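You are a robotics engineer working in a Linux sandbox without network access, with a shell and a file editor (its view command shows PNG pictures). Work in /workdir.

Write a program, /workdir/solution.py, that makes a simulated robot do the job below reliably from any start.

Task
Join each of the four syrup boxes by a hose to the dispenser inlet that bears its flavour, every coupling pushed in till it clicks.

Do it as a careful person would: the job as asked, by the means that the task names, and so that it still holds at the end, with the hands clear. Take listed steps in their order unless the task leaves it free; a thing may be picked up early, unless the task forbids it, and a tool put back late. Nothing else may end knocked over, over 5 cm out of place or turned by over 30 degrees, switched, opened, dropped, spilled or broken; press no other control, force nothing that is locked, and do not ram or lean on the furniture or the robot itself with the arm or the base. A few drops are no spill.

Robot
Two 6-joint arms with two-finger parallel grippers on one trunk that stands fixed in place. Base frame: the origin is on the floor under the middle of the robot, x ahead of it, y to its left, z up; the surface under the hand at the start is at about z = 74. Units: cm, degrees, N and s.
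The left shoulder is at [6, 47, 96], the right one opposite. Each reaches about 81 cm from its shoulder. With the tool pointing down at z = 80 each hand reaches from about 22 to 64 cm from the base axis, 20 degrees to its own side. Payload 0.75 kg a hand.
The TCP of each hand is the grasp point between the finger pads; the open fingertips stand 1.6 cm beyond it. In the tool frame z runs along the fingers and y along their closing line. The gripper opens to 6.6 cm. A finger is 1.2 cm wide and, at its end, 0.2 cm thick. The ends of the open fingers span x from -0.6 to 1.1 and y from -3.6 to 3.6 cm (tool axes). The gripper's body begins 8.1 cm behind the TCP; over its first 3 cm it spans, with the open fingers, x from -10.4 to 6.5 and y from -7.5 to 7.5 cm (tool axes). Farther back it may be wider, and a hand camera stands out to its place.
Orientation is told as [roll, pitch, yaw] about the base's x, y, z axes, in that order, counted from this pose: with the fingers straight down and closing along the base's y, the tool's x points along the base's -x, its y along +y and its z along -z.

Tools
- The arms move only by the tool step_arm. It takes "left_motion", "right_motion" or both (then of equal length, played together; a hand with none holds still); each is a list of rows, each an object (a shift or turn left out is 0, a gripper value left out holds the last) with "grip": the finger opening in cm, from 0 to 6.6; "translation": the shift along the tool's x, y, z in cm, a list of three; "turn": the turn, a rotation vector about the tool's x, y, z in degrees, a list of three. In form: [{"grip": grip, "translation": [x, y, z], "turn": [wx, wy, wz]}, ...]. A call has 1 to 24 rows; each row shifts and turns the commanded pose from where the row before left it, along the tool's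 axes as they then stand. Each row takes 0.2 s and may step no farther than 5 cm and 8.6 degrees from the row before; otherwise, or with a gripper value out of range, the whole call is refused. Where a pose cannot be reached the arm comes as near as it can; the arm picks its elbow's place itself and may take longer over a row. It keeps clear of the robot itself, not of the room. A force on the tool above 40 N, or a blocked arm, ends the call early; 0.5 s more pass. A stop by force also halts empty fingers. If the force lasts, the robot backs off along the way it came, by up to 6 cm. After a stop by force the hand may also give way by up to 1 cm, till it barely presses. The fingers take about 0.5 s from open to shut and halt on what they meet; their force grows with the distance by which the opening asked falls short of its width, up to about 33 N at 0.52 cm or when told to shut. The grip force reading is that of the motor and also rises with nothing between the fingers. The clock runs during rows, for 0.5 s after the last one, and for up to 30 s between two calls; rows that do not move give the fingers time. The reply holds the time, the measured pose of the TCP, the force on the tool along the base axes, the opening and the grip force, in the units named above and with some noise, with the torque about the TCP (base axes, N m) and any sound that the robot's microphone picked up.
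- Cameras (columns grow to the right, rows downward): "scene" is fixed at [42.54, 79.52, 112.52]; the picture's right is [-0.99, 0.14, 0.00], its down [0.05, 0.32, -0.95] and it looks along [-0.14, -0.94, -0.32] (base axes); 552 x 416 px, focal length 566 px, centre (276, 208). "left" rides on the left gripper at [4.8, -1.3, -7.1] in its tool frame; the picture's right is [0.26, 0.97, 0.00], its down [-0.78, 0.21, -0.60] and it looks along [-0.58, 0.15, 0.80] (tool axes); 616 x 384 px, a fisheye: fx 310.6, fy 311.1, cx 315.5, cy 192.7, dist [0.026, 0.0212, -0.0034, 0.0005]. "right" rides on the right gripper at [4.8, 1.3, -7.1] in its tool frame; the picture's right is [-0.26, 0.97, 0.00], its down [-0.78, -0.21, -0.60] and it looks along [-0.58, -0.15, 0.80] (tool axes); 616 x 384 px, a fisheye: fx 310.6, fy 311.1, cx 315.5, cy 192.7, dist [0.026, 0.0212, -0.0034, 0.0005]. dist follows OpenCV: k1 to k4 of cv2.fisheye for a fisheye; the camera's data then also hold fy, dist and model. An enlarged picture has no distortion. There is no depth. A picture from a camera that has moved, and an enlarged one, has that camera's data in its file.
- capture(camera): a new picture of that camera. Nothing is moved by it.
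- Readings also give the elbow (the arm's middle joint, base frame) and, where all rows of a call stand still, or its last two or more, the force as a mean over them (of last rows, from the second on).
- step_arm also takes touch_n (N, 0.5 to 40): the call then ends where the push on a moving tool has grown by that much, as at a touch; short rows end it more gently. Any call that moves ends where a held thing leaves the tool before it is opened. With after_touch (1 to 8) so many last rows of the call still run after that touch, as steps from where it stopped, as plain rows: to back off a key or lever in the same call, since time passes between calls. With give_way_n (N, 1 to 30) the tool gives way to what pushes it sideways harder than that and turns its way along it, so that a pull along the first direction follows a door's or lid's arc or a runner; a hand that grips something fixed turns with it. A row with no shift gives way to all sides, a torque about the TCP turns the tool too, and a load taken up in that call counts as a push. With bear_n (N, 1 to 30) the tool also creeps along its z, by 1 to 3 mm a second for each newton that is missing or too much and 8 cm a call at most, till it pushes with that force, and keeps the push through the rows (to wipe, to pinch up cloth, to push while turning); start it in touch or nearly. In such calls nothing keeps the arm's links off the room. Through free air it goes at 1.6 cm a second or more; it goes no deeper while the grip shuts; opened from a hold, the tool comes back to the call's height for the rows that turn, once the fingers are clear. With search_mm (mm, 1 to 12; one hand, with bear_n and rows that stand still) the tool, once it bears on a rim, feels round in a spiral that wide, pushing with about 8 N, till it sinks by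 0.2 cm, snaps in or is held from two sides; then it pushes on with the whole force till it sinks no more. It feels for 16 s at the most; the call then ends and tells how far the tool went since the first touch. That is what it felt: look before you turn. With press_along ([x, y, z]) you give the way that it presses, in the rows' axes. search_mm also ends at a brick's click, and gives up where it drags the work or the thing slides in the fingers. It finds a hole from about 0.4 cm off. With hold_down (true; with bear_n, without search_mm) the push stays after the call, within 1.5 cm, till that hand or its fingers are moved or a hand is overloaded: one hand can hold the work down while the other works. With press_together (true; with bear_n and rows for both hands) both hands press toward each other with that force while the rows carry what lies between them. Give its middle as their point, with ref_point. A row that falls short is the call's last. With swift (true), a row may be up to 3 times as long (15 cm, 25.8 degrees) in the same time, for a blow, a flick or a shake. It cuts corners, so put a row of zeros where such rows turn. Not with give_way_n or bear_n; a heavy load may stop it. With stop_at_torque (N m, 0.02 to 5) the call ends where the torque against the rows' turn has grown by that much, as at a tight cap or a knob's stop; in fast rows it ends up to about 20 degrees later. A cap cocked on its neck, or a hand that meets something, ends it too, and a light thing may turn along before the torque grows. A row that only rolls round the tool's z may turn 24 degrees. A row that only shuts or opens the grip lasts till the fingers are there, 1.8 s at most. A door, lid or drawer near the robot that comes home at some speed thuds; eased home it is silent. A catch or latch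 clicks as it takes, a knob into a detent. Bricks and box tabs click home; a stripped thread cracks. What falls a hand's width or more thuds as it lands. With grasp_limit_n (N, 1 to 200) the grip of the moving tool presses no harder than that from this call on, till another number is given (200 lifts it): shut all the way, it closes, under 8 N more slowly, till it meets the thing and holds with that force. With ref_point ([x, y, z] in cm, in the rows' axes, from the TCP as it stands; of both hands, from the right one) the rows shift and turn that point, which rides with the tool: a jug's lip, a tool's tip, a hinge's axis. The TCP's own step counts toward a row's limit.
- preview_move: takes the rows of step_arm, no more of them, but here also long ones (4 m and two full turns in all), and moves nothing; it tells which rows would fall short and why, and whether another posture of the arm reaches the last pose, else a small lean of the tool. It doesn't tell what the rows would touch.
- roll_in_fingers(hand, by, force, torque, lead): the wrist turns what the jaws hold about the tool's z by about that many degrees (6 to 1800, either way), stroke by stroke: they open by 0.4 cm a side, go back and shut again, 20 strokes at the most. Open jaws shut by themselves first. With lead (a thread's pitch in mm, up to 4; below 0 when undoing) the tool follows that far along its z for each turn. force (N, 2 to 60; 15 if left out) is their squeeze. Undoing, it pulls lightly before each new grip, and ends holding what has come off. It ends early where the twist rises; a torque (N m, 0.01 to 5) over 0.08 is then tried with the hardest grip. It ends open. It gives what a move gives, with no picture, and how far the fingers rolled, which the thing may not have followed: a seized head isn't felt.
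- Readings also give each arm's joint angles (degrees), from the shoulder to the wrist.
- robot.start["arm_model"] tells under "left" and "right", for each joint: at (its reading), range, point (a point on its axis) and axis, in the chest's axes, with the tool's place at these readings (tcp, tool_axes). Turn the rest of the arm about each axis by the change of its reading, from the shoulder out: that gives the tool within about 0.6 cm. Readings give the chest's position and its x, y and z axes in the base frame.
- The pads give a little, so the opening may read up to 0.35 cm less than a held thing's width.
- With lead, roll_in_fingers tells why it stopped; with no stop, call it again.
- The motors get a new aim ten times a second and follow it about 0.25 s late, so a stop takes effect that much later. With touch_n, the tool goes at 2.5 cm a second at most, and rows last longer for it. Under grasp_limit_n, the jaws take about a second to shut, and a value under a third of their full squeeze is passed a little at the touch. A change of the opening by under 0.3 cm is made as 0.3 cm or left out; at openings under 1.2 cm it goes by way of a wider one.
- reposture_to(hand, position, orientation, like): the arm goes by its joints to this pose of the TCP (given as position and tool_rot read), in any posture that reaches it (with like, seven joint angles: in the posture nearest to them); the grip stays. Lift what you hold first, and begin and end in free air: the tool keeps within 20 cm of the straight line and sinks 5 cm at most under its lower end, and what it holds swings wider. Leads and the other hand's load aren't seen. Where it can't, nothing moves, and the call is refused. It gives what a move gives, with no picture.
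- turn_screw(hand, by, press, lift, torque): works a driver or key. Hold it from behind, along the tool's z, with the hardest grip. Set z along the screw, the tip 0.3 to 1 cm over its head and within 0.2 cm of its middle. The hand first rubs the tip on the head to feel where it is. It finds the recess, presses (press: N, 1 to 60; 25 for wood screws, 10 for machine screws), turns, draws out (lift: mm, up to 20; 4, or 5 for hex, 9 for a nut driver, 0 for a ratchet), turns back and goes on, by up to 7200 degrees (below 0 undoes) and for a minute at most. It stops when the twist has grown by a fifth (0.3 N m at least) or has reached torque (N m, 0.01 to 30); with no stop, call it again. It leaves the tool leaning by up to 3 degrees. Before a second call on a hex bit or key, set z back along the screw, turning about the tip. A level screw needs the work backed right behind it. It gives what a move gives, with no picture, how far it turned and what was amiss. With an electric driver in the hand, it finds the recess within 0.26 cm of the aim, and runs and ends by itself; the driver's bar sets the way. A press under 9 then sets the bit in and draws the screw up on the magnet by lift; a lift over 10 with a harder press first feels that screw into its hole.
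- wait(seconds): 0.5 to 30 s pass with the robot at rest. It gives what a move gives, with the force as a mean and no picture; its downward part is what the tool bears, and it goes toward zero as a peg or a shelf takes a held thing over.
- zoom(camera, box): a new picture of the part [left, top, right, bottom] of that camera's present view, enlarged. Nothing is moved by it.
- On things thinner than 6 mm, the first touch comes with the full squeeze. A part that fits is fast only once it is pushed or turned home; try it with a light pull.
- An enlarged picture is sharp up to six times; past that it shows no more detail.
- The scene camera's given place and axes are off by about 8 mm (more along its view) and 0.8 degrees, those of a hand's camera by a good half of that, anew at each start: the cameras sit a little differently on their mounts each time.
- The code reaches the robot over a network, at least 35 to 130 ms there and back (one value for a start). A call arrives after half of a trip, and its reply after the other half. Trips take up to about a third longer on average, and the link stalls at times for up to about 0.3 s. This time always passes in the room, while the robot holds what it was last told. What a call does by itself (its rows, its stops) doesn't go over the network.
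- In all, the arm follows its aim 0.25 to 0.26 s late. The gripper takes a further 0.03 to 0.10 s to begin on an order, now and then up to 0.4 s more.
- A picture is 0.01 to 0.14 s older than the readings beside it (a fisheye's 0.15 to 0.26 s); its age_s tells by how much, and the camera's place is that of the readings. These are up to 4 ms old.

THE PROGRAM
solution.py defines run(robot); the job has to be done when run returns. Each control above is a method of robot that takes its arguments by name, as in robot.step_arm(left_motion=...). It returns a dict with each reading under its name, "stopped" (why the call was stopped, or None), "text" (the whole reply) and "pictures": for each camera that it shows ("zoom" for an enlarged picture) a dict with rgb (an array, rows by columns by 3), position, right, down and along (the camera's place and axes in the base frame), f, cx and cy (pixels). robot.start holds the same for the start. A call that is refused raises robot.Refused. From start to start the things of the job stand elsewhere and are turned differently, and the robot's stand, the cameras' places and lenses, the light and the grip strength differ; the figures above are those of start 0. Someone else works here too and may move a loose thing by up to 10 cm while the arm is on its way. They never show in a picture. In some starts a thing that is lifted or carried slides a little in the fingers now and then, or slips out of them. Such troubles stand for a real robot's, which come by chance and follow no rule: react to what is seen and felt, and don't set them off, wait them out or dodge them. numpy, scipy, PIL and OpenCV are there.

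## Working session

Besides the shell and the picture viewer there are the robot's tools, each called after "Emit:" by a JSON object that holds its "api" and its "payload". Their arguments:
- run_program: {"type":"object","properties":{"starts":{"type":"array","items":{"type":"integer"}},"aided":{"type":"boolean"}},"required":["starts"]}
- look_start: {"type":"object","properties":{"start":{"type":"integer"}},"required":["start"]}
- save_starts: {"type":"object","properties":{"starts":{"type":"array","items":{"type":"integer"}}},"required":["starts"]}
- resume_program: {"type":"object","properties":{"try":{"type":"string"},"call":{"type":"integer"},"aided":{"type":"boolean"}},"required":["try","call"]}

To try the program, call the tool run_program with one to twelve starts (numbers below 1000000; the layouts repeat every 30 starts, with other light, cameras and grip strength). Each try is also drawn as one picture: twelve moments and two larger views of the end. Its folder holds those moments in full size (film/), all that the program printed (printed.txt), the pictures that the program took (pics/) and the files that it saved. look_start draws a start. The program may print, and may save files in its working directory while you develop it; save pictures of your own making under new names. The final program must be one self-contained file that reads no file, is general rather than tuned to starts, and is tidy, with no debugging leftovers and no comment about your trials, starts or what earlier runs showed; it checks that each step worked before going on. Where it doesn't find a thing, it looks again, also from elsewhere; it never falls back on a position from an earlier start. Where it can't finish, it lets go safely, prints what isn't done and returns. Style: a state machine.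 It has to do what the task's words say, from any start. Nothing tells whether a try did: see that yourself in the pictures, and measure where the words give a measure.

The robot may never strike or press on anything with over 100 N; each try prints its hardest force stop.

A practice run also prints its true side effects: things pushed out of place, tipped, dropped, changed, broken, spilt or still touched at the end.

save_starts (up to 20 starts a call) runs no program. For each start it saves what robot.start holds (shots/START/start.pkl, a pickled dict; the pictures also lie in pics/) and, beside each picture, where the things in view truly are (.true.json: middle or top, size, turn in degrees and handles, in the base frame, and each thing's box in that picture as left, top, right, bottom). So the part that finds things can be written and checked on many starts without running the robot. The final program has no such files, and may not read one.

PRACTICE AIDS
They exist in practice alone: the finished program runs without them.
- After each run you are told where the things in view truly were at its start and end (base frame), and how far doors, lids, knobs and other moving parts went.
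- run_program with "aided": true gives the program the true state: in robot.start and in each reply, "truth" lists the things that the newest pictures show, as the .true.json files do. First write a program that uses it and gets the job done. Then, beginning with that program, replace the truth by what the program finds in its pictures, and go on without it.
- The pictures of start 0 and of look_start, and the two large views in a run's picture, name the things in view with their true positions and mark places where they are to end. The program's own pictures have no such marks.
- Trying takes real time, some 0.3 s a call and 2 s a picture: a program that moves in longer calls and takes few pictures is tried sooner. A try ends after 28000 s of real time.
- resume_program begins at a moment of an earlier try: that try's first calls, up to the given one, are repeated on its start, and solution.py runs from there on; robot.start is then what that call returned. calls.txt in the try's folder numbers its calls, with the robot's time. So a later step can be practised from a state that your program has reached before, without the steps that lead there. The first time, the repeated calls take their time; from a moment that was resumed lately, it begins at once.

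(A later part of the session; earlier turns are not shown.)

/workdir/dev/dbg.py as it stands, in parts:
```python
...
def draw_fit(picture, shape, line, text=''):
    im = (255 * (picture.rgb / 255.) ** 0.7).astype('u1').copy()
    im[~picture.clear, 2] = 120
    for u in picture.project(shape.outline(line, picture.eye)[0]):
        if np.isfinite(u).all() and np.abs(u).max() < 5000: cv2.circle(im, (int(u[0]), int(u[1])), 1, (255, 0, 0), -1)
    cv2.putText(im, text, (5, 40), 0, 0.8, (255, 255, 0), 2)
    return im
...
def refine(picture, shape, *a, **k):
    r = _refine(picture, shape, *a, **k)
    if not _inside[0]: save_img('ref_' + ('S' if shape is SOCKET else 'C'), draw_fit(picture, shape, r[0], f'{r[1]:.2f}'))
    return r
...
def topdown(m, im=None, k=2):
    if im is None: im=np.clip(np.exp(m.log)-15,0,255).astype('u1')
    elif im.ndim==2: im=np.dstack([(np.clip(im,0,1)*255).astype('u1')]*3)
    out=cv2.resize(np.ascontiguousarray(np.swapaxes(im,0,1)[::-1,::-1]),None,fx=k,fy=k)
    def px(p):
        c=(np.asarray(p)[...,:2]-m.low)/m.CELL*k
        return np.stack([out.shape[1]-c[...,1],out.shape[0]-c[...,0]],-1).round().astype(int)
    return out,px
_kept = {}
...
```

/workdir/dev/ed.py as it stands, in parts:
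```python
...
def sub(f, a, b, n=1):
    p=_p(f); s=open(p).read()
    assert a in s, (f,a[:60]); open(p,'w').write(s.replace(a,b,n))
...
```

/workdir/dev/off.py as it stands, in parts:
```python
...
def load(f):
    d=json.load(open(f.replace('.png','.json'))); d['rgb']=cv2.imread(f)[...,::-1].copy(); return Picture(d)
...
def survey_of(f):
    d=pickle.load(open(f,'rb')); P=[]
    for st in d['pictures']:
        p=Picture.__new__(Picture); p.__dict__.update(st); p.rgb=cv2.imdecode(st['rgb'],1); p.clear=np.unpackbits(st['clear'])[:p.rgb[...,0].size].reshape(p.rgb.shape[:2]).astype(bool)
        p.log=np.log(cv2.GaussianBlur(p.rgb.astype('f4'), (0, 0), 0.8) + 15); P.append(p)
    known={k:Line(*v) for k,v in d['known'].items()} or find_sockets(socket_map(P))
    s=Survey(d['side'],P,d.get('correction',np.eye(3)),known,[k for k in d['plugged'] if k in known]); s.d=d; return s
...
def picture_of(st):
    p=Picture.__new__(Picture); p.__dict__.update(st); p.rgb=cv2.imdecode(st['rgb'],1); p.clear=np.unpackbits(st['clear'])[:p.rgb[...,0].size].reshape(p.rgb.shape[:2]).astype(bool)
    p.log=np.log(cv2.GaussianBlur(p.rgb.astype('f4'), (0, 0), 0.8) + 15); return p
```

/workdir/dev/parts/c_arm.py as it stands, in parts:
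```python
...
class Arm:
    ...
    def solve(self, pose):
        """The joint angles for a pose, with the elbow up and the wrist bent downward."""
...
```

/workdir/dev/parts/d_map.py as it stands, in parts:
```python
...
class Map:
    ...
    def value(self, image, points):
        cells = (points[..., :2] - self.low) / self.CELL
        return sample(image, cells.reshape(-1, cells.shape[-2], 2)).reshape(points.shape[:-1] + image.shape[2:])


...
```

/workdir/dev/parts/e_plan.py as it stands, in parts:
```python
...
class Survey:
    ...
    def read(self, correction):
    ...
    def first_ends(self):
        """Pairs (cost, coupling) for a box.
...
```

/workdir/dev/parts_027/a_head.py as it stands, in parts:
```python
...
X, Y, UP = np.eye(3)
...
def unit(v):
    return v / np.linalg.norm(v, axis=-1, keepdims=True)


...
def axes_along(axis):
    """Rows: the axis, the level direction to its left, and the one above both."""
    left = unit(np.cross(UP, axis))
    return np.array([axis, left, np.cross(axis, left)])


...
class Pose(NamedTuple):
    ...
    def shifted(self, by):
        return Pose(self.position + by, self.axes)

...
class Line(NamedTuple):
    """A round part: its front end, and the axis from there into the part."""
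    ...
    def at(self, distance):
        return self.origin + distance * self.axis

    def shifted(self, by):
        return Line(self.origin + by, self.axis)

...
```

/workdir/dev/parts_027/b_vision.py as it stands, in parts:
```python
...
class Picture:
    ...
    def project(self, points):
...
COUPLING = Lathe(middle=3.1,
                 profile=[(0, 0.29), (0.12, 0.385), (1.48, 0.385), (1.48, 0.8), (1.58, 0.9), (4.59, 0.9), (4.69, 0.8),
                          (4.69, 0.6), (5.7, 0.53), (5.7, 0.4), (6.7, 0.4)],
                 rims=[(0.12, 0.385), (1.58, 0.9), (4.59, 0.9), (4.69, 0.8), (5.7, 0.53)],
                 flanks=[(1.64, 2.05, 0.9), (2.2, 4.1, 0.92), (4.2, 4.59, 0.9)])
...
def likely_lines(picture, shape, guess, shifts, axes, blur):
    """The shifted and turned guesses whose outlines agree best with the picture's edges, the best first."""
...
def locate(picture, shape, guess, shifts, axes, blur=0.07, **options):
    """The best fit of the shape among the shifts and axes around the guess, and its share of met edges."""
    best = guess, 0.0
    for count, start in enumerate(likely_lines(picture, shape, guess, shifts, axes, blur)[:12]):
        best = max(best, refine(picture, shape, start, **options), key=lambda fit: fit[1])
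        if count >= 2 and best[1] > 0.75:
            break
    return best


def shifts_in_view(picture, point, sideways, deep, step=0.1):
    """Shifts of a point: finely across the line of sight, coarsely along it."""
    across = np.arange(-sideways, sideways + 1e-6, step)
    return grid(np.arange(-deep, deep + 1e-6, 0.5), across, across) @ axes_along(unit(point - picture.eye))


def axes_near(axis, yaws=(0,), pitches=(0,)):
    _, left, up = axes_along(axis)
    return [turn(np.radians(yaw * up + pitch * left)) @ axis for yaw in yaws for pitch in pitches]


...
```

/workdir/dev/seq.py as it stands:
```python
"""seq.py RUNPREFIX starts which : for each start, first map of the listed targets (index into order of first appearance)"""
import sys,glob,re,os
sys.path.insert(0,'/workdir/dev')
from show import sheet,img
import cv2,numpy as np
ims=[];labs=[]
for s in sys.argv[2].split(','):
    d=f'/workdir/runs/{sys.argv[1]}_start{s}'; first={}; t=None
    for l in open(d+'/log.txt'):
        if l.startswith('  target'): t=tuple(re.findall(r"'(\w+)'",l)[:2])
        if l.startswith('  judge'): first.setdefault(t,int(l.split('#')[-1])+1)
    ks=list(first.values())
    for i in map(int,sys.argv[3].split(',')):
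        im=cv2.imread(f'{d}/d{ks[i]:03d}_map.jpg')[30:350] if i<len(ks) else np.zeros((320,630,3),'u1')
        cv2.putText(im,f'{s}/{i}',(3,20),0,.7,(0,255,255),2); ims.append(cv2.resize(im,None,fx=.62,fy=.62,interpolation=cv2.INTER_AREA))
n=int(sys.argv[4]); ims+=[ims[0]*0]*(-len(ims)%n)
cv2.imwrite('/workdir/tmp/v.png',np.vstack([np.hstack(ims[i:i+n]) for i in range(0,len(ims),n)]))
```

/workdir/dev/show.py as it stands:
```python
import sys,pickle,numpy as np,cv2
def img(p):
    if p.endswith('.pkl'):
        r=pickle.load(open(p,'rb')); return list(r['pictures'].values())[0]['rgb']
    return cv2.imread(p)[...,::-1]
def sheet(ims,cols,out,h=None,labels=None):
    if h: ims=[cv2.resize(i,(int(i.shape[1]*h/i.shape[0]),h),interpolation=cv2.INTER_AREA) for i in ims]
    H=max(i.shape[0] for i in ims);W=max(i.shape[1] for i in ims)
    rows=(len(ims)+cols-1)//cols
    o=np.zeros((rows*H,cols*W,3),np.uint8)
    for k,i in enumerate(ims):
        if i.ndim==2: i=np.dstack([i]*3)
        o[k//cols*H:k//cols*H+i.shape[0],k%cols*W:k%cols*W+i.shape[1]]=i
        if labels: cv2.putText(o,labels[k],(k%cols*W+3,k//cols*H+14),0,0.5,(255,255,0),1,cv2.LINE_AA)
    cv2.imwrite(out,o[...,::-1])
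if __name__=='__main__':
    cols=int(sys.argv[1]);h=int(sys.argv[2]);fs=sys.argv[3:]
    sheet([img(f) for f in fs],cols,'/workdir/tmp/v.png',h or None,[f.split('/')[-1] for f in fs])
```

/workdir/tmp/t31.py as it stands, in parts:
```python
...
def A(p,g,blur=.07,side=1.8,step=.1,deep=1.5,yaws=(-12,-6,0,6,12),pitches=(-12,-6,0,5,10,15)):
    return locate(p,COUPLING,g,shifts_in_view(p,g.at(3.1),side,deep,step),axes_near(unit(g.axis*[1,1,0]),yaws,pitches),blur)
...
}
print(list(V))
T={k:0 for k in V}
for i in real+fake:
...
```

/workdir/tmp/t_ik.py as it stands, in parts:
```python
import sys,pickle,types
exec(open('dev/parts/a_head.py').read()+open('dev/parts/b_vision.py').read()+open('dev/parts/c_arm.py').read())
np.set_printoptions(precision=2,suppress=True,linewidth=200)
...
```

```bash
cd /workdir; cat > tmp/t32.py <<'E'
exec(open('/workdir/dev/off.py').read())
cases=pickle.load(open('tmp/lying_cases.pkl','rb'))
ims=[]
for i in [1,2,3,15,16,17,52,46]:
    st,sock,g=pickle.load(open(cases[i],'rb')); p=picture_of(st); g=Line(*g)
    L=likely_lines(p,COUPLING,g,shifts_in_view(p,g.at(3.1),1.8,1.5),axes_near(unit(g.axis*[1,1,0]),(-12,-6,0,6,12),(-12,-6,0,5,10,15)),.07)
    F=[refine(p,COUPLING,l) for l in L[:12]]
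    fr=axes_along(unit(g.at(3.1)-p.eye))
    print(i,' '.join(f'{s:.2f}' for l,s in F))
    for l0,(l,s) in list(zip(L,F))[:3]: print('    ',fr@(l0.at(3.1)-g.at(3.1)),np.degrees(axes_along(g.axis)@l0.axis)[1:].round(),'->',fr@(l.at(3.1)-g.at(3.1)),np.degrees(axes_along(g.axis)@l.axis)[1:].round())
    l,s=max(F,key=lambda f:f[1]); c=p.project(l.at(3.1)).astype(int)
    ims.append(draw_fit(p,COUPLING,l,'')[max(0,c[1]-150):c[1]+150,max(0,c[0]-110):c[0]+110])
sheet(ims,8,'tmp/v.png',400,['']*8)
E
timeout 570 python3 tmp/t32.py
```

```text
1 0.48 0.47 0.43 0.44 0.54 0.42 0.53 0.43 0.39 0.52 0.43 0.53
     [-0.  -1.  -0.1] [-0. -5.] -> [ 0.33 -1.03 -0.1 ] [-1. -7.]
     [ 0.5 -1.   0. ] [ -0. -10.] -> [ 0.41 -1.04 -0.01] [ -1. -11.]
     [-0.5 -0.9 -0.4] [0. 6.] -> [-0.36 -0.89 -0.4 ] [-0.  5.]
2 0.53 0.37 0.35 0.57 0.51 0.52 0.56 0.48 0.49 0.47 0.46 0.42
     [-0.   0.1 -0.1] [ 0. 12.] -> [-0.31  0.08 -0.09] [ 0. 13.]
     [-1.   0.  -0.6] [0. 6.] -> [-0.54 -0.06 -0.61] [-0.  5.]
     [-1.  -0.1 -0.8] [ 0. 12.] -> [-0.78 -0.09 -0.72] [0. 9.]
3 0.52 0.44 0.39 0.45 0.40 0.50 0.47 0.29 0.38 0.26 0.30 0.33
     [-1.   0.8 -0.7] [-6. -5.] -> [-1.56  0.79 -0.74] [-4. -2.]
     [-1.5  0.8 -0.8] [-0.  0.] -> [-1.8   0.8  -0.83] [-2.  1.]
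     [-1.   0.7 -0.4] [-0. 12.] -> [-1.1   0.67 -0.4 ] [ 1. 12.]
15 0.49 0.53 0.49 0.41 0.38 0.46 0.46 0.39 0.50 0.35 0.34 0.47
     [ 1.  -0.7 -0.1] [-0. -5.] -> [ 1.11 -0.75 -0.11] [-1. -3.]
     [-0.  -0.6 -0.1] [-0.  0.] -> [-0.08 -0.63 -0.13] [-2.  0.]
     [ 1.5 -0.7  0. ] [ -0. -10.] -> [ 1.22 -0.75 -0.  ] [-1. -7.]
16 0.42 0.47 0.45 0.42 0.45 0.40 0.42 0.40 0.46 0.40 0.43 0.45
     [ 0.5 -1.1 -0. ] [-6. -5.] -> [ 0.68 -1.08 -0.05] [-5. -5.]
     [ 1.5 -1.2  0.5] [-6.  6.] -> [ 1.74 -1.21  0.54] [-5.  6.]
     [ 1.5 -1.1 -0. ] [ -6. -10.] -> [ 0.98 -1.08 -0.05] [-5. -6.]
17 0.44 0.47 0.36 0.42 0.52 0.37 0.46 0.41 0.38 0.48 0.36 0.41
     [-1.  -0.6 -1.1] [-0.  6.] -> [-1.2  -0.59 -1.07] [2. 5.]
     [-1.  -0.6 -0.9] [0. 0.] -> [-0.6  -0.59 -0.94] [ 2. -1.]
     [-1.  -0.6 -1.3] [ 0. 12.] -> [-1.38 -0.58 -1.25] [ 1. 12.]
52 0.47 0.58 0.58 0.61 0.60 0.46 0.52 0.54 0.47 0.45 0.39 0.43
     [-0.5  0.1 -0.6] [ 0. 12.] -> [-0.96  0.1  -0.56] [ 1. 13.]
     [-1.5  0.2 -1. ] [0. 6.] -> [-1.41  0.2  -0.97] [-1.  6.]
     [-1.   0.2 -0.8] [-0. -5.] -> [-1.25  0.18 -0.85] [-2. -0.]
46 0.39 0.34 0.31 0.29 0.32 0.30 0.40 0.38 0.36 0.32 0.30 0.42
     [1.  1.8 1.3] [-6. 12.] -> [0.44 1.75 1.23] [-4. 13.]
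     [1.5 1.7 1.3] [-12.  12.] -> [1.84 1.79 1.29] [-11.  13.]
     [-1.5  0.6 -0.3] [-0. 12.] -> [-2.24  0.59 -0.3 ] [-0. 13.]
```

View /workdir/tmp/v.png

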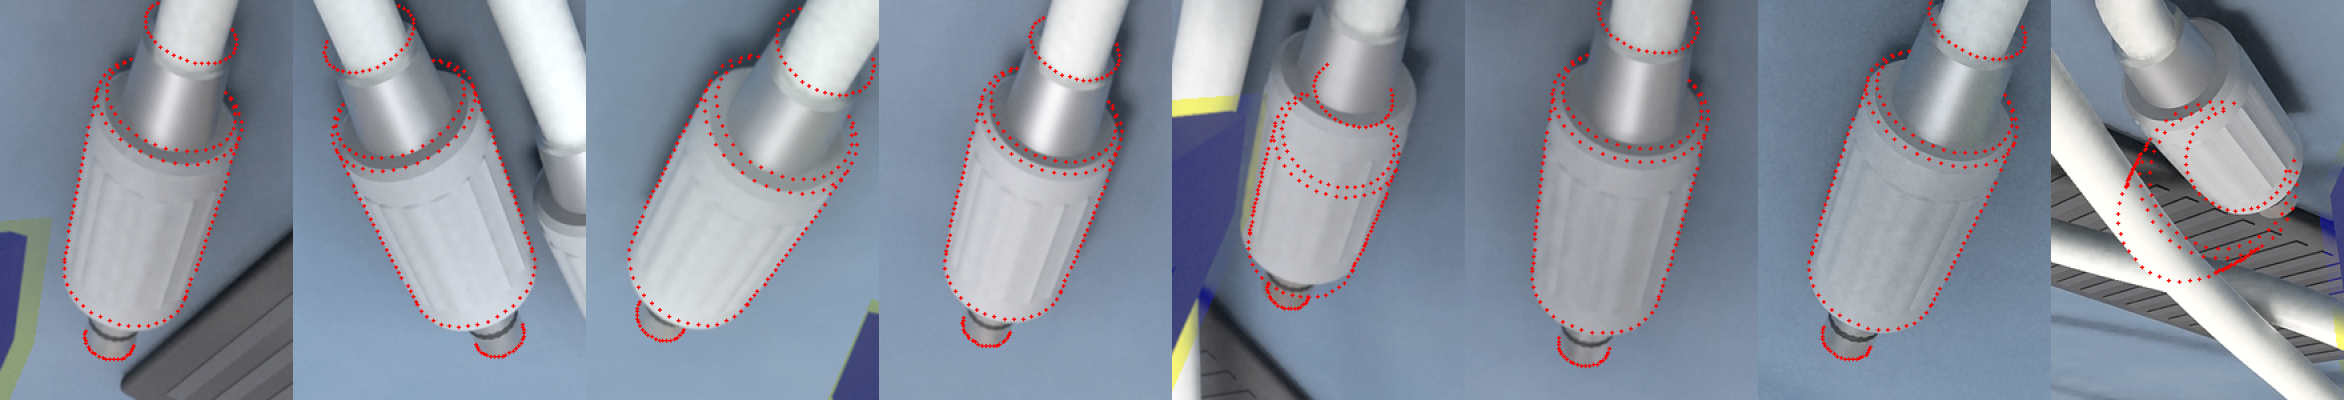

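```bash
cd /workdir; cp -r dev/parts dev/parts_029; python3 - <<'E'
exec(open('dev/ed.py').read())
sub('b_vision.py','''        if count >= 2 and best[1] > 0.75:
            break
    return best
''','''        if count >= 2 and best[1] > 0.75:
            break
    # A fit that is only half good has often taken one rim for the next.
    for nudge in (0.15, -0.15, 0.3, -0.3, 0.6, -0.6, 0.15, -0.15):
        if 0.35 < best[1] < 0.75:
            best = max(best, refine(picture, shape, best[0].shifted(nudge * best[0].axis), **options), key=lambda fit: fit[1])
    return best
''')
E
cat dev/ed.py; python3 - <<'E'
s=open('tmp/t31.py').read()
a=s.index("   'unsh'"); b=s.index("}\nprint(list")
s=s[:a]+"   'yaw':lambda p,g:A(p,g,side=3,step=.12,deep=2,blur=.08,yaws=(-21,-14,-7,0,7,14,21),pitches=(-10,-5,0,5,12)),\n"+s[b:]
open('tmp/t31.py','w').write(s)
E
timeout 570 python3 tmp/t31.py
```

```text
def _p(f): return f if f.startswith('/') else '/workdir/dev/'+('parts/' if f[1]=='_' else '')+f
def sub(f, a, b, n=1):
    p=_p(f); s=open(p).read()
    assert a in s, (f,a[:60]); open(p,'w').write(s.replace(a,b,n))
def between(f,a,b,new):
    p=_p(f); s=open(p).read(); i=s.index(a); j=s.index(b,i) if b else len(s); open(p,'w').write(s[:i]+new+s[j:])
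['base', 'wide', 'yaw']
0 R  | 0.87 [-0.64 0.51 -0.09] | 0.86 [-0.64 0.52 -0.08] | 0.63 [-0.75 0.88 0.31] [4. 3.]
1 R  | 0.87 [-1. -0.1 0.2] | 0.88 [-1. -0.1 0.2] | 0.88 [-1. -0.1 0.2] [-2.  0.]
2 R  | 0.89 [-0.09 -0.57 0.06] | 0.89 [-0.09 -0.57 0.06] | 0.89 [-0.09 -0.57 0.06] [ 3. -0.]
3 R  | 0.82 [0.36 1.64 0.19] | 0.82 [0.36 1.64 0.19] | 0.82 [0.36 1.64 0.19] [-4. -1.]
10 R  | 0.89 [-1.68 -0.01 0.28] | 0.87 [-1.68 -0.01 0.29] | 0.87 [-1.68 -0.01 0.29] [ 3. -5.]
14 R  | 0.86 [-0.58 -1.18 -0.07] | 0.87 [-0.58 -1.19 -0.06] | 0.87 [-0.58 -1.19 -0.06] [-0.  1.]
15 R  | 0.89 [-0.59 -0.22 -0.1 ] | 0.89 [-0.59 -0.22 -0.1 ] | 0.89 [-0.59 -0.22 -0.1 ] [-2.  1.]
16 R  | 0.47 [ 0.71 -1.93 -0.77] | 0.51 [ 0.46 -1.71 -0.69] | 0.52 [ 0.44 -1.69 -0.68] [-4. 10.]
17 R  | 0.86 [-0.6  1.26 -0.01] | 0.86 [-0.6  1.26 -0.01] | 0.86 [-0.6  1.26 -0.01] [3. 1.]
18 R  | 0.37 [-0.47 -0.18 2.5 ] | 0.49 [-0.72 -2.36 0.65] | 0.49 [-0.72 -2.36 0.65] [-10.   3.]
20 R  | 0.43 [ 1.58 -1.35 -2.19] | 0.45 [ 1.39 -1.41 -2.1 ] | 0.45 [ 1.39 -1.41 -2.1 ] [-1. -0.]
21 R  | 0.33 [ 1.28 -0.85 -2.13] | 0.44 [ 1.27 -0.28 3.09] | 0.50 [ 1.68 -0.22 2.41] [-20.   8.]
26 R  | 0.59 [-0.05 -2.22 0.2 ] | 0.59 [-0.05 -2.22 0.2 ] | 0.59 [-0.05 -2.22 0.2 ] [-2. -2.]
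27 R  | 0.64 [ 0.08 -0.14 -0.01] | 0.65 [ 0.08 -0.14 -0.01] | 0.65 [ 0.08 -0.14 -0.01] [-1.  0.]
28 R  | 0.44 [-1.88 -0.4  1.27] | 0.82 [-0.77 -2.29 0.38] | 0.82 [-0.77 -2.29 0.38] [ 1. -1.]
30 R  | 0.46 [-2.08 -0.42 1.26] | 0.83 [-0.95 -2.34 0.38] | 0.83 [-0.95 -2.34 0.38] [ 2. -1.]
46 R  | 0.46 [1.24 1.36 2.09] | 0.42 [ 2.1 -1.09 0.61] | 0.51 [1.48 1.26 1.9 ] [19. 11.]
50 R  | 0.59 [-0.77 -0.4 -0.06] | 0.60 [-0.77 -0.4 -0.06] | 0.59 [-0.77 -0.4 -0.06] [-6.  1.]
51 R  | 0.63 [ 0.07 -0.07 0. ] | 0.62 [ 0.07 -0.07 0. ] | 0.62 [ 0.07 -0.07 0. ] [-0. -0.]
52 R  | 0.88 [-0.01 1.4  0.12] | 0.88 [-0.01 1.4  0.12] | 0.88 [-0.01 1.4  0.12] [-2. -0.]
53 R  | 0.87 [-0.75 1.59 0.06] | 0.88 [-0.75 1.59 0.06] | 0.57 [ 3.4 -0.73 1.21] [-23.   2.]
54 R  | 0.49 [-1.44 2.03 -0.28] | 0.87 [-1.85 2.4 -0.33] | 0.87 [-1.85 2.4 -0.33] [2. 1.]
55 R  | 0.89 [-0.95 1.8  0.3 ] | 0.89 [-0.95 1.8  0.3 ] | 0.89 [-0.95 1.8  0.3 ] [ 1. -1.]
57 R  | 0.79 [0.67 2.66 0.4 ] | 0.79 [0.67 2.66 0.4 ] | 0.78 [0.67 2.66 0.4 ] [ 3. -2.]
4 f  | 0.28 [ 0.89 -1.32 0.31] | 0.32 [ 3.24 -1.37 1.07] | 0.27 [ 0.74 -1.25 0.35] [ 13. -16.]
6 f  | 0.26 [ 0.24 2.05 -2.17] | 0.24 [-1.27 0.54 -2.22] | 0.22 [-1.28 0.36 -1.84] [-6.  9.]
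11 f  | 0.37 [-0.67 1.29 -1.57] | 0.33 [1.03 0.07 1.49] | 0.32 [ 3.24 -1.06 0.61] [21.  4.]
22 f  | 0.26 [ 0.78 -2.01 -1.23] | 0.30 [1.28 0.39 2.94] | 0.34 [1.92 0.03 2.64] [ 8. 11.]
34 f  | 0.21 [ 2.06 -0.06 0.7 ] | 0.35 [ 2.72 -1.29 2.12] | 0.44 [ 0.19 -2.34 2.38] [-5.  6.]
36 f  | 0.24 [2.39 0.12 0.96] | 0.29 [1.94 0.88 1.64] | 0.28 [3.83 1.89 1.03] [-14.   8.]
37 f  | 0.39 [ 0.8 -1.45 0.92] | 0.38 [ 1.17 -1.63 0.66] | 0.43 [-1.75 0.05 3.13] [20. -9.]
39 f  | 0.31 [-0.77 -1.47 1.27] | 0.39 [ 1.15 0.15 -1.08] | 0.33 [ 1.85 0.32 -0.58] [21. -7.]
40 f  | 0.26 [0.34 2.28 0.03] | 0.29 [0.98 2.  2.27] | 0.32 [ 0.48 2.61 -0.65] [20.  9.]
45 f  | 0.31 [0.14 1.02 1.2 ] | 0.34 [ 2.64 1.36 -1.42] | 0.82 [2.  1.38 3.39] [28. -1.]
48 f  | 0.41 [ 1.72 -1.45 -1.09] | 0.45 [ 0.89 -3.29 1.36] | 0.37 [3.47 0.74 1.22] [15. -5.]
56 f  | 0.25 [-0.  -0.28 -0.88] | 0.34 [1.49 1.68 2.35] | 0.29 [-1.56 3.17 1.32] [-12. -19.]
{'base': 71.29847407341003, 'wide': 146.6476447582245, 'yaw': 165.06812357902527}
```

```bash
cd /workdir; cat > tmp/t33.py <<'E'
exec(open('/workdir/dev/off.py').read())
ims=[]
for f in sys.argv[1:]:
    r,n=f.split(':'); s=survey_of(f'runs/{r.replace("s","_start")}/s{int(n):03d}.pkl')
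    a,px=topdown(s.map,k=1.5); b,_=topdown(s.map,s.map.white,k=1.5)
    cv2.line(b, px([s.edge, -99]), px([s.edge, 99]), (255, 128, 0), 1)
    for h in s.d.get('truth') or []:
        for c in h: cv2.circle(b,px(c),4,(255,0,0) if c[2]>73 else (0,255,0),1)
    cv2.putText(a,f,(3,20),0,.7,(255,255,0),2); ims.append(np.vstack([a[30:],b[30:]]))
cv2.imwrite('tmp/v.png',cv2.resize(np.hstack(ims),None,fx=.8,fy=.8,interpolation=cv2.INTER_AREA)[...,::-1])
E
ls runs/029_start3/s0[4-8]* runs/029_start10/s* runs/029_start4/s1[34]* runs/027_start22/s1[67]* runs/027_start3/s1[12]*; python3 tmp/t33.py 029s3:75 029s3:77 029s10:21 029s4:139
```

```text
runs/027_start22/s164.pkl
runs/027_start22/s169.pkl
runs/027_start22/s174.pkl
runs/027_start22/s178.pkl
runs/027_start3/s120.pkl
runs/027_start3/s124.pkl
runs/027_start3/s128.pkl
runs/029_start10/s003.pkl
runs/029_start10/s021.pkl
runs/029_start10/s022.pkl
runs/029_start10/s023.pkl
runs/029_start10/s024.pkl
runs/029_start10/s025.pkl
runs/029_start10/s026.pkl
runs/029_start10/s027.pkl
runs/029_start10/s028.pkl
runs/029_start10/s029.pkl
runs/029_start10/s031.pkl
runs/029_start10/solution.py
runs/029_start3/s055.pkl
runs/029_start3/s075.pkl
runs/029_start3/s076.pkl
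runs/029_start3/s077.pkl
runs/029_start3/s078.pkl
runs/029_start3/s082.pkl
runs/029_start3/s086.pkl
runs/029_start4/s139.pkl
runs/029_start4/s143.pkl
runs/029_start4/s148.pkl
```

View /workdir/tmp/v.png

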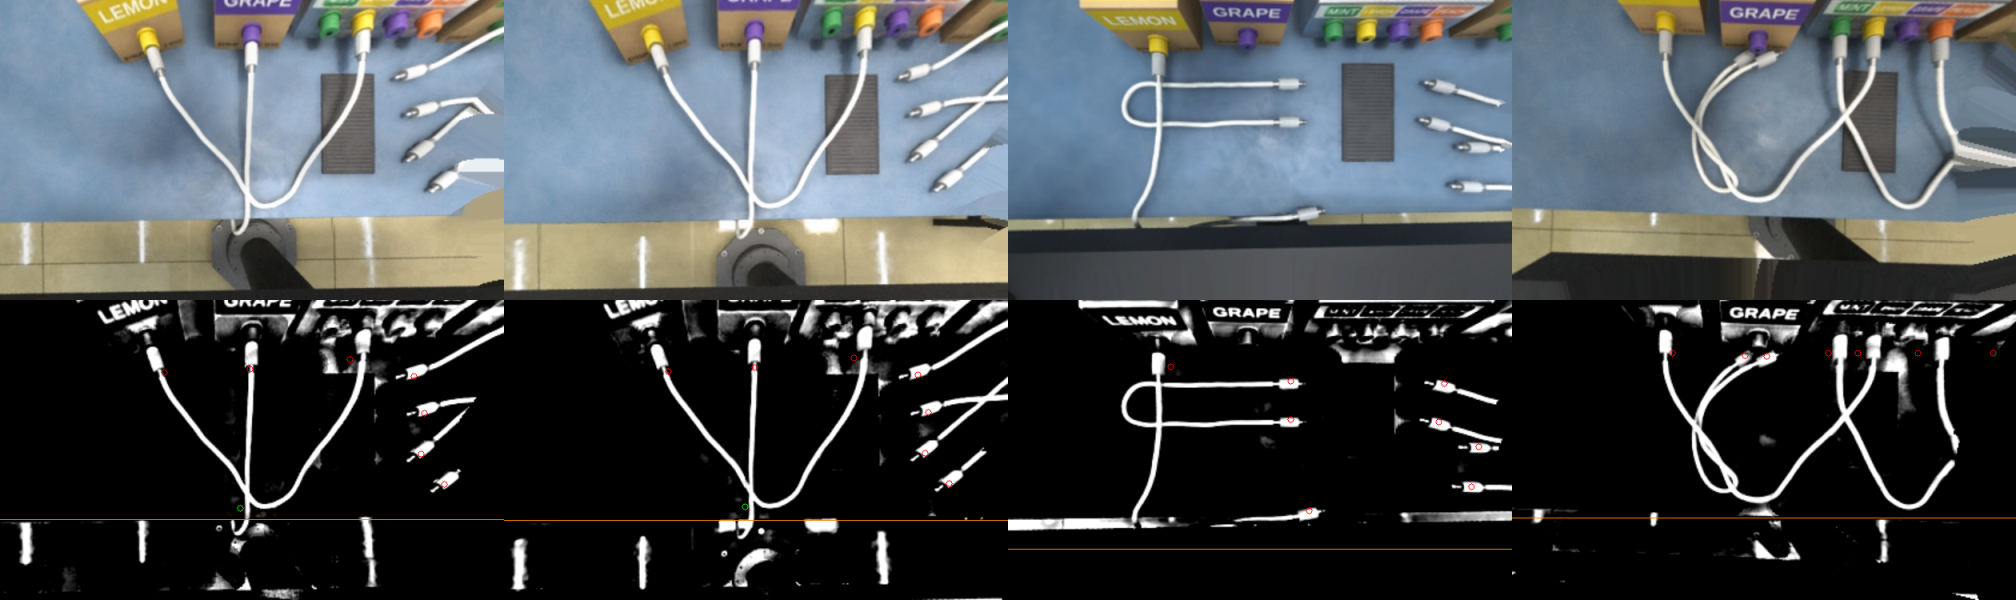

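```bash
cd /workdir; cat > tmp/t34.py <<'E'
import json,glob,numpy as np,cv2
ims=[]
for s in range(30):
    H={};xf=None
    for f in glob.glob(f'shots/{s}/**/*.true.json',recursive=True):
        t=json.load(open(f)); t=t if isinstance(t,list) else t.get('things') or sum([v for v in t.values() if isinstance(v,list)],[])
        for x in t:
            if x['name']=='syrup hose': H[tuple(x['centre'])]=np.array(x['corners'])
            if 'disp' in x['name']: xf=x['centre'][0]-11.6; yd=x['centre'][1]
    im=np.full((150,400,3),60,'u1'); px=lambda p:(int(200-(p[1]-yd)*4),int((xf-p[0])*4))
    cv2.line(im,(0,120),(400,120),(0,128,255),1); cv2.line(im,px((24,99)),px((24,-99)),(255,128,0),1)
    segs=[(max(a[2],b[2]),i,a,b) for i,k in enumerate(H.values()) for a,b in zip(k[:-1],k[1:])]
    for z,i,a,b in sorted(segs,key=lambda s:s[0]):
        c=[(255,255,255),(120,255,120),(255,180,120),(120,200,255)][i%4]
        cv2.line(im,px(a),px(b),(0,0,255) if z>75.1 else c,2)
    cv2.putText(im,f'{s} xf{xf:.0f} y{yd:.0f}',(130,145),0,.5,(0,255,255),1); ims.append(im)
print(len(next(iter(H.values()))))
cv2.imwrite('tmp/v.png',np.vstack([np.hstack(ims[i:i+5]) for i in range(0,30,5)]))
E
python3 tmp/t34.py
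```

```text
Traceback (most recent call last):
  File "/workdir/tmp/t34.py", line 11, in <module>
    cv2.line(im,(0,120),(400,120),(0,128,255),1); cv2.line(im,px((24,99)),px((24,-99)),(255,128,0),1)
                                                              ~~^^^^^^^^^
  File "/workdir/tmp/t34.py", line 10, in <lambda>
    im=np.full((150,400,3),60,'u1'); px=lambda p:(int(200-(p[1]-yd)*4),int((xf-p[0])*4))
                                                                ^^
NameError: name 'yd' is not defined. Did you mean: 'id'?
```

View /workdir/tmp/v.png

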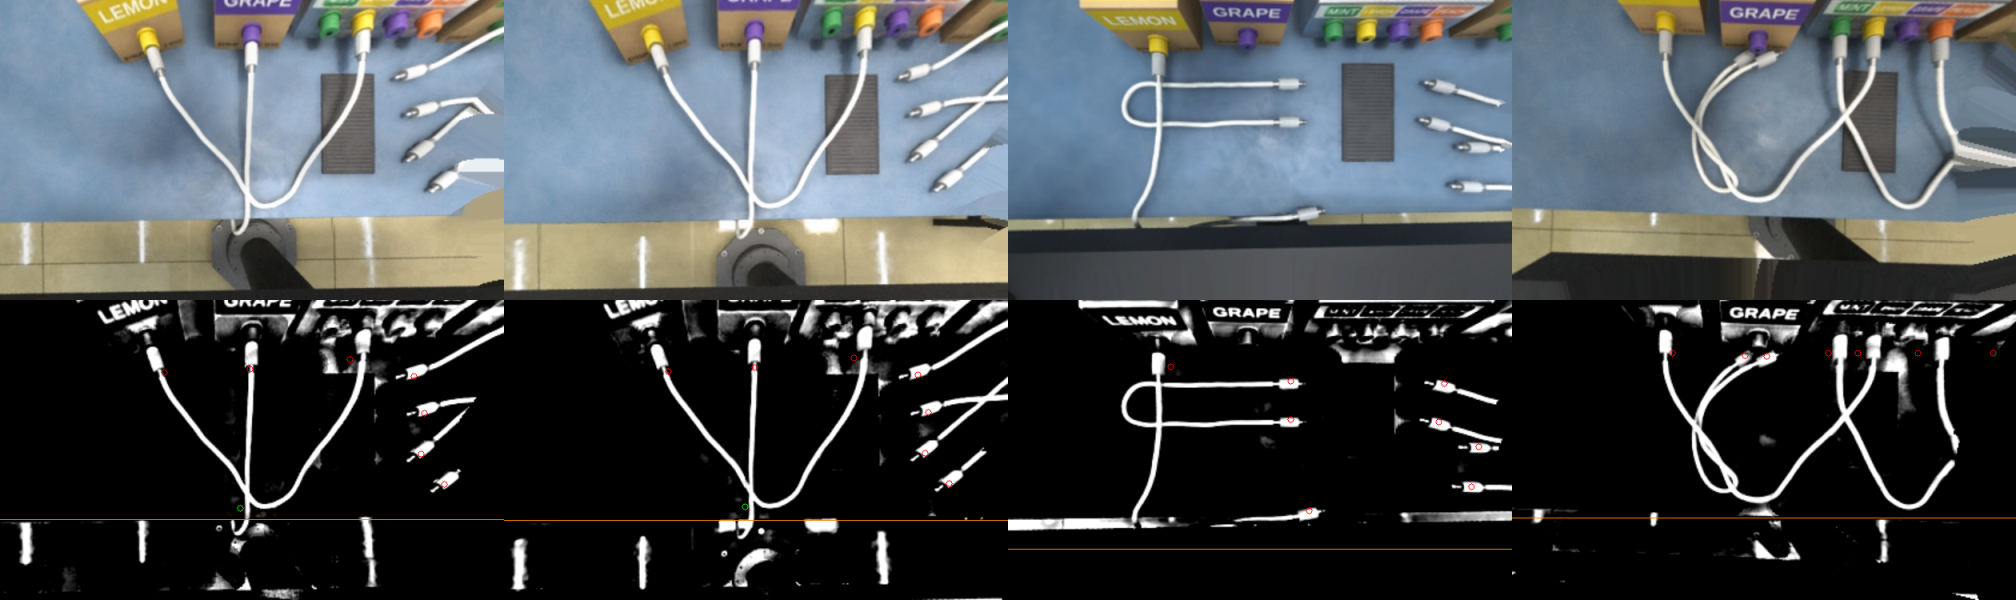

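```bash
cd /workdir; ls shots | head -40 | tr '\n' ' '; find shots/1 -type f; python3 -c "
import json,glob
f=glob.glob('shots/1/**/*scene.true.json',recursive=True)[0]; t=json.load(open(f)); print(type(t)); print(str(t)[:1500])"
```

```text
0 1 10 11 12 13 14 15 16 17 18 19 2 20 21 22 23 24 25 26 27 28 29 3 4 5 6 7 8 9 shots/1/start.pkl
shots/1/pics/000_scene.png
shots/1/pics/000_left.json
shots/1/pics/000_left.png
shots/1/pics/000_scene.json
shots/1/pics/000_scene.true.json
shots/1/pics/000_right.true.json
shots/1/pics/000_right.png
shots/1/pics/000_left.true.json
shots/1/pics/000_right.json
<class 'dict'>
{'time_s': 0.0, 'things': [{'name': 'syrup hose', 'centre': [29.7, 13.8, 74.5], 'corners': [[26.4, 24.6, 74.4], [27.3, 0.5, 74.9], [33.7, 0.9, 74.9], [31.5, 24.7, 74.4]], 'top_z': 74.9, 'box': [318, 216, 450, 256]}, {'name': 'hose coupling', 'centre': [27.5, -2.1, 74.9], 'size': [1.8, 1.8, 5.7], 'yaw': -178.0, 'tilt': 90, 'foot_top_z': [74.0, 75.8], 'box': [288, 210, 306, 220]}, {'name': 'hose coupling', 'centre': [33.9, -1.7, 74.9], 'size': [1.8, 1.8, 5.7], 'yaw': -180.0, 'tilt': 90, 'foot_top_z': [74.0, 75.8], 'box': [287, 243, 318, 253]}, {'name': 'syrup hose', 'centre': [46.6, 16.6, 74.5], 'corners': [[40.6, 4.8, 74.9], [46.7, 2.9, 74.9], [51.3, 26.4, 74.4], [46.5, 28.0, 74.4]], 'top_z': 74.9, 'box': [323, 285, 466, 362]}, {'name': 'hose coupling', 'centre': [39.8, 2.3, 74.9], 'size': [1.8, 1.8, 5.7], 'yaw': 161.0, 'tilt': 90, 'foot_top_z': [74.0, 75.8], 'box': [307, 273, 337, 289]}, {'name': 'hose coupling', 'centre': [45.9, 0.3, 74.9], 'size': [1.8, 1.8, 5.7], 'yaw': 161.0, 'tilt': 90, 'foot_top_z': [74.0, 75.8], 'box': [294, 305, 325, 322]}, {'name': 'syrup hose', 'centre': [29.7, -43.0, 74.8], 'corners': [[26.9, -54.0, 74.5], [31.3, -54.2, 74.8], [33.6, -30.3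, 75.0], [27.7, -29.5, 74.9]], 'top_z': 75.3, 'box': [25, 183, 160, 234]}, {'name': 'hose coupling', 'centre': [27.9, -26.8, 74.9], 'size': [1.8, 1.8, 5.7], 'yaw': -3.0, 'tilt': 90, 'foot_top_z': [73.9, 75.9], 'box': [159, 200, 190, 211]}, {'name': 'hose coupling', 'centre': [33.9, -27.7, 74.9], 'size': [1.8, 1.8,
```

```bash
cd /workdir; cat > tmp/t34.py <<'E'
import json,glob,numpy as np,cv2
for s in range(30):
    H={};xf=None
    for f in glob.glob(f'shots/{s}/pics/*.true.json'):
        t=json.load(open(f))['things']; h=None
        for x in t:
            if x['name']=='syrup hose': h=H.setdefault(tuple(x['centre']),[x['top_z'],set()])
            if 'coupling' in x['name'] and h: h[1].add(tuple(x['centre']))
            if 'disp' in x['name']: xf=x['centre'][0]-11.6; yd=x['centre'][1]
    if xf is None:
        xf=0; yd=0
    row=f'{s:2d} xf{xf:.0f} y{yd:3.0f}'
    for side in (1,-1):
        row+=' |'
        for c,(top,cs) in sorted(H.items()):
            if (c[1]-yd)*side>0: row+=f' x{c[0]:.0f} top{top-74:.1f}'+str(sorted(round(k[0]) for k in cs)).replace(' ','')
    print(row)
E
python3 tmp/t34.py; ls runs | sed 's/_start.*//' | uniq -c | tr '\n' ' '; ls tmp/*.pkl data 2>/dev/null | head
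```

```text
 0 xf0 y  0 | x36 top0.9[32,38] x46 top0.9[44,50] | x41 top0.9[34,40] x51 top0.9[45,51]
 1 xf51 y-10 | x30 top0.9[28,34] x47 top0.9[40,46] | x30 top1.3[28,34] x38 top0.9[41,47]
 2 xf0 y  0 | x22 top1.2[25,28] x42 top0.9[40,44] | x28 top0.9[28,32] x45 top0.9[39,44]
 3 xf56 y -5 | x31 top2.0[29,35] x38 top2.4[50,53] | x46 top0.9[34,39] x52 top8.2[46,52]
 4 xf51 y 10 | x37 top1.3[28,34] x43 top1.3[42,50] | x27 top0.9[26,33] x38 top0.9[38,44]
 5 xf51 y  0 | x27 top0.9[31,37] x42 top0.9[39,46] | x31 top0.9[27,33] x44 top0.9[38,43]
 6 xf51 y -5 | x26 top0.9[28,32] x43 top1.3[42,48] | x34 top0.9[36,42] x44 top1.7[41,47]
 7 xf0 y  0 | x27 top0.9[29,35] x44 top0.9[40,46] | x30 top0.9[27,34] x41 top0.9[40,46]
 8 xf51 y -5 | x27 top0.9[28,34] x41 top0.9[40,46] | x30 top0.9[28,35] x46 top0.9[40,46]
 9 xf51 y  0 | x29 top0.9[28,35] x41 top0.9[40,46] | x38 top1.2[38,44] x41 top1.2[32,38]
10 xf46 y-10 | x24 top0.9[21,28] x37 top0.9[34,40] | x25 top1.4[23,29] x33 top1.2[34,40]
11 xf56 y  5 | x32 top0.9[34,40] x50 top0.9[45,52] | x36 top0.9[32,38] x52 top0.9[46,52]
12 xf0 y  0 | x33 top0.9[32,39] x48 top0.9[46,53] | x37 top0.9[32,38] x44 top1.3[45,49]
13 xf46 y-10 | x26 top0.9[24,30] x39 top0.9[34,40] | x33 top1.2[24,30] x40 top1.4[36,43]
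14 xf51 y  0 | x33 top1.4[29,34] x38 top0.9[42,47] | x34 top1.3[27,33] x42 top0.9[40,46]
15 xf56 y -5 | x35 top0.9[32,38] x45 top0.9[44,50] | x31 top0.9[33,39] x42 top0.9[44,50]
16 xf56 y  5 | x41 top1.2[34,40] x47 top1.2[47,53] | x39 top1.3[33,40] x46 top1.2[45,51]
17 xf51 y  5 | x28 top0.9[28,34] x40 top0.9[39,45] | x35 top0.9[28,35] x44 top0.9[39,46]
18 xf51 y  0 | x26 top0.9[29,35] x45 top0.9[40,47] | x31 top0.9[27,33] x39 top0.9[38,44]
19 xf46 y  0 | x31 top0.9[24,30] x40 top1.3[36,42] | x25 top0.9[21,27] x41 top0.9[34,40]
20 xf51 y  5 | x30 top1.5[28,32] x32 top1.2[39,42] | x33 top0.9[29,36] x45 top0.9[41,48]
21 xf0 y  0 | x33 top0.9[27,33] x44 top0.9[39,46] | x36 top1.2[28,30] x42 top1.3[38,45]
22 xf0 y  0 | x40 top0.9[33,39] x51 top0.9[46,52] | x44 top1.3[41,47] x47 top0.9[44,50]
23 xf56 y  5 | x35 top0.9[34,40] x51 top0.9[45,51] | x37 top1.3[30,38] x39 top1.6[44,49]
24 xf51 y -5 | x27 top0.9[28,34] x46 top0.9[41,48] | x34 top0.9[29,35] x44 top0.9[41,47]
25 xf56 y 10 | x35 top0.9[33,40] x48 top0.9[47,53] | x32 top0.9[33,39] x46 top0.9[43,50]
26 xf51 y 10 | x30 top0.9[29,36] x41 top0.9[40,46] | x34 top0.9[28,34] x46 top0.9[39,45]
27 xf51 y 10 | x37 top1.2[28,34] x45 top1.4[39,45] | x34 top0.9[29,35] x47 top0.9[42,48]
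28 xf51 y  0 | x28 top0.9[30,36] x44 top0.9[41,47] | x29 top0.9[29,36] x44 top0.9[41,47]
29 xf51 y -5 | x27 top0.9[27,34] x46 top0.9[40,46] | x30 top0.9[26,32] x43 top0.9[41,47]
      1 002       1 004       1 005       3 006       1 007       1 008       1 009       1 010       1 011       1 012       1 013       1 014       1 015       1 016       1 017       2 018       1 019       1 020       1 021       1 022       2 023       5 024       2 025       1 026       6 027       1 028      12 029 tmp/cal0.pkl
tmp/errs.pkl
tmp/lying_cases.pkl
```

```bash
cd /workdir; cat > tmp/t35.py <<'E'
exec(open('/workdir/dev/off.py').read())
note=lambda *a:None
ims=[]; seen=set()
for f in sorted(glob.glob('runs/02[4-9]_start*/s*.pkl'),reverse=True):
    d=pickle.load(open(f,'rb')); st=int(f.split('start')[1].split('/')[0])
    own=[k for k in d['plugged'] if (k[0] in('lemon','grape'))==(d['side']>0)]
    if own or (st%30,d['side']) in seen or st%30 not in (1,3,4,6,9,14,22,27,10,19): continue
    s=survey_of(f); s.first_ends(); E=_kept['ends'][:4]
    if len(E)<4: continue
    seen.add((st%30,d['side']))
    a=E[0][2]; b=next((e[2] for e in E if (cdist(e[2].path,a.path).min(1)<.6).mean()<.5),None)
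    if b is None: continue
    D=cdist(a.path,b.path); m=s.map
    for i,j in np.argwhere((D<0.75)&(D==ndimage.minimum_filter(D,7))):
        ta,tb=np.gradient(a.path,axis=0)[i],np.gradient(b.path,axis=0)[j]
        if abs(unit(ta)@unit(tb))>0.96: continue
        u=np.linalg.solve(np.c_[ta[:2],-tb[:2]],(b.path[j]-a.path[i])[:2]); p=a.path[i]+u[0]*ta
        def ridge(t):
            n=np.cross(UP,unit(t)); v=m.value(m.log.min(2),(p+np.arange(-.7,.71,.1)[:,None]*n)[None])[0]
            return v[6:9].mean()-(v[1:5].min()+v[10:14].min())/2
        P=max(s.pictures,key=lambda P:-np.linalg.norm(P.project(p)-[308,150])); c=P.project(p).astype(int)
        im=P.rgb[c[1]-20:c[1]+20,c[0]-20:c[0]+20]
        if im.shape[:2]!=(40,40): continue
        im=cv2.resize(im,(160,160),interpolation=cv2.INTER_CUBIC); im=(255*(im/255.)**2).astype('u1')
        t=ta if ridge(ta)>ridge(tb) else tb; q=unit(P.project(p+.1*t)-P.project(p))
        cv2.line(im,(80+55*q).astype(int),(80+75*q).astype(int),(255,0,0),2)
        cv2.putText(im,f'{st}{"LR"[d["side"]<0]} {ridge(ta):.2f} {ridge(tb):.2f}',(2,14),0,.5,(255,255,0),1); ims.append(im[...,::-1])
n=10; ims+=[ims[0]*0]*(-len(ims)%n)
cv2.imwrite('tmp/v.png',np.vstack([np.hstack(ims[i:i+n]) for i in range(0,len(ims),n)]))
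E
rm tmp/v.png; timeout 570 python3 tmp/t35.py
```

```text
Traceback (most recent call last):
  File "/workdir/tmp/t35.py", line 6, in <module>
    own=[k for k in d['plugged'] if (k[0] in('lemon','grape'))==(d['side']>0)]
                    ~^^^^^^^^^^^
KeyError: 'plugged'
```

View /workdir/tmp/v.png

```text
The path /workdir/tmp/v.png does not exist. Please provide a valid path.
```

```bash
cd /workdir; sed -i "s/^    own=\[k/    if 'plugged' not in d or 'side' not in d: continue\n    own=[k/" tmp/t35.py; timeout 570 python3 tmp/t35.py
```

```text
(no output)
```

View /workdir/tmp/v.png

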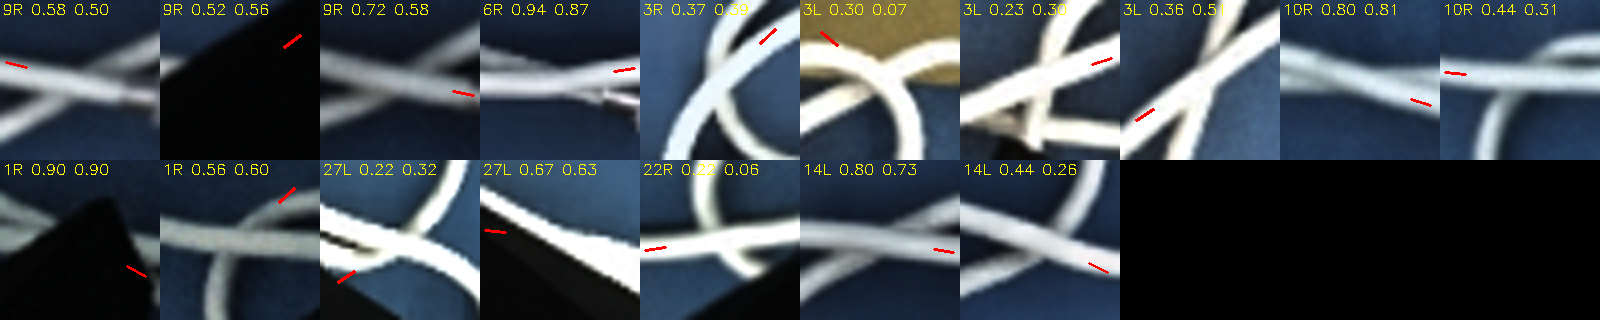

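```bash
cd /workdir; python3 dev/seq.py 029 4 4,5,6,0 4; cp tmp/v.png tmp/v1.png; python3 dev/seq.py 029 3 0,1,2,3 4; python3 -c "
import cv2,numpy as np
cv2.imwrite('tmp/v.png',cv2.resize(np.vstack([cv2.imread('tmp/v1.png'),cv2.imread('tmp/v.png')]),None,fx=1.4,fy=1.4,interpolation=cv2.INTER_CUBIC))"
```

```text
(no output)
```

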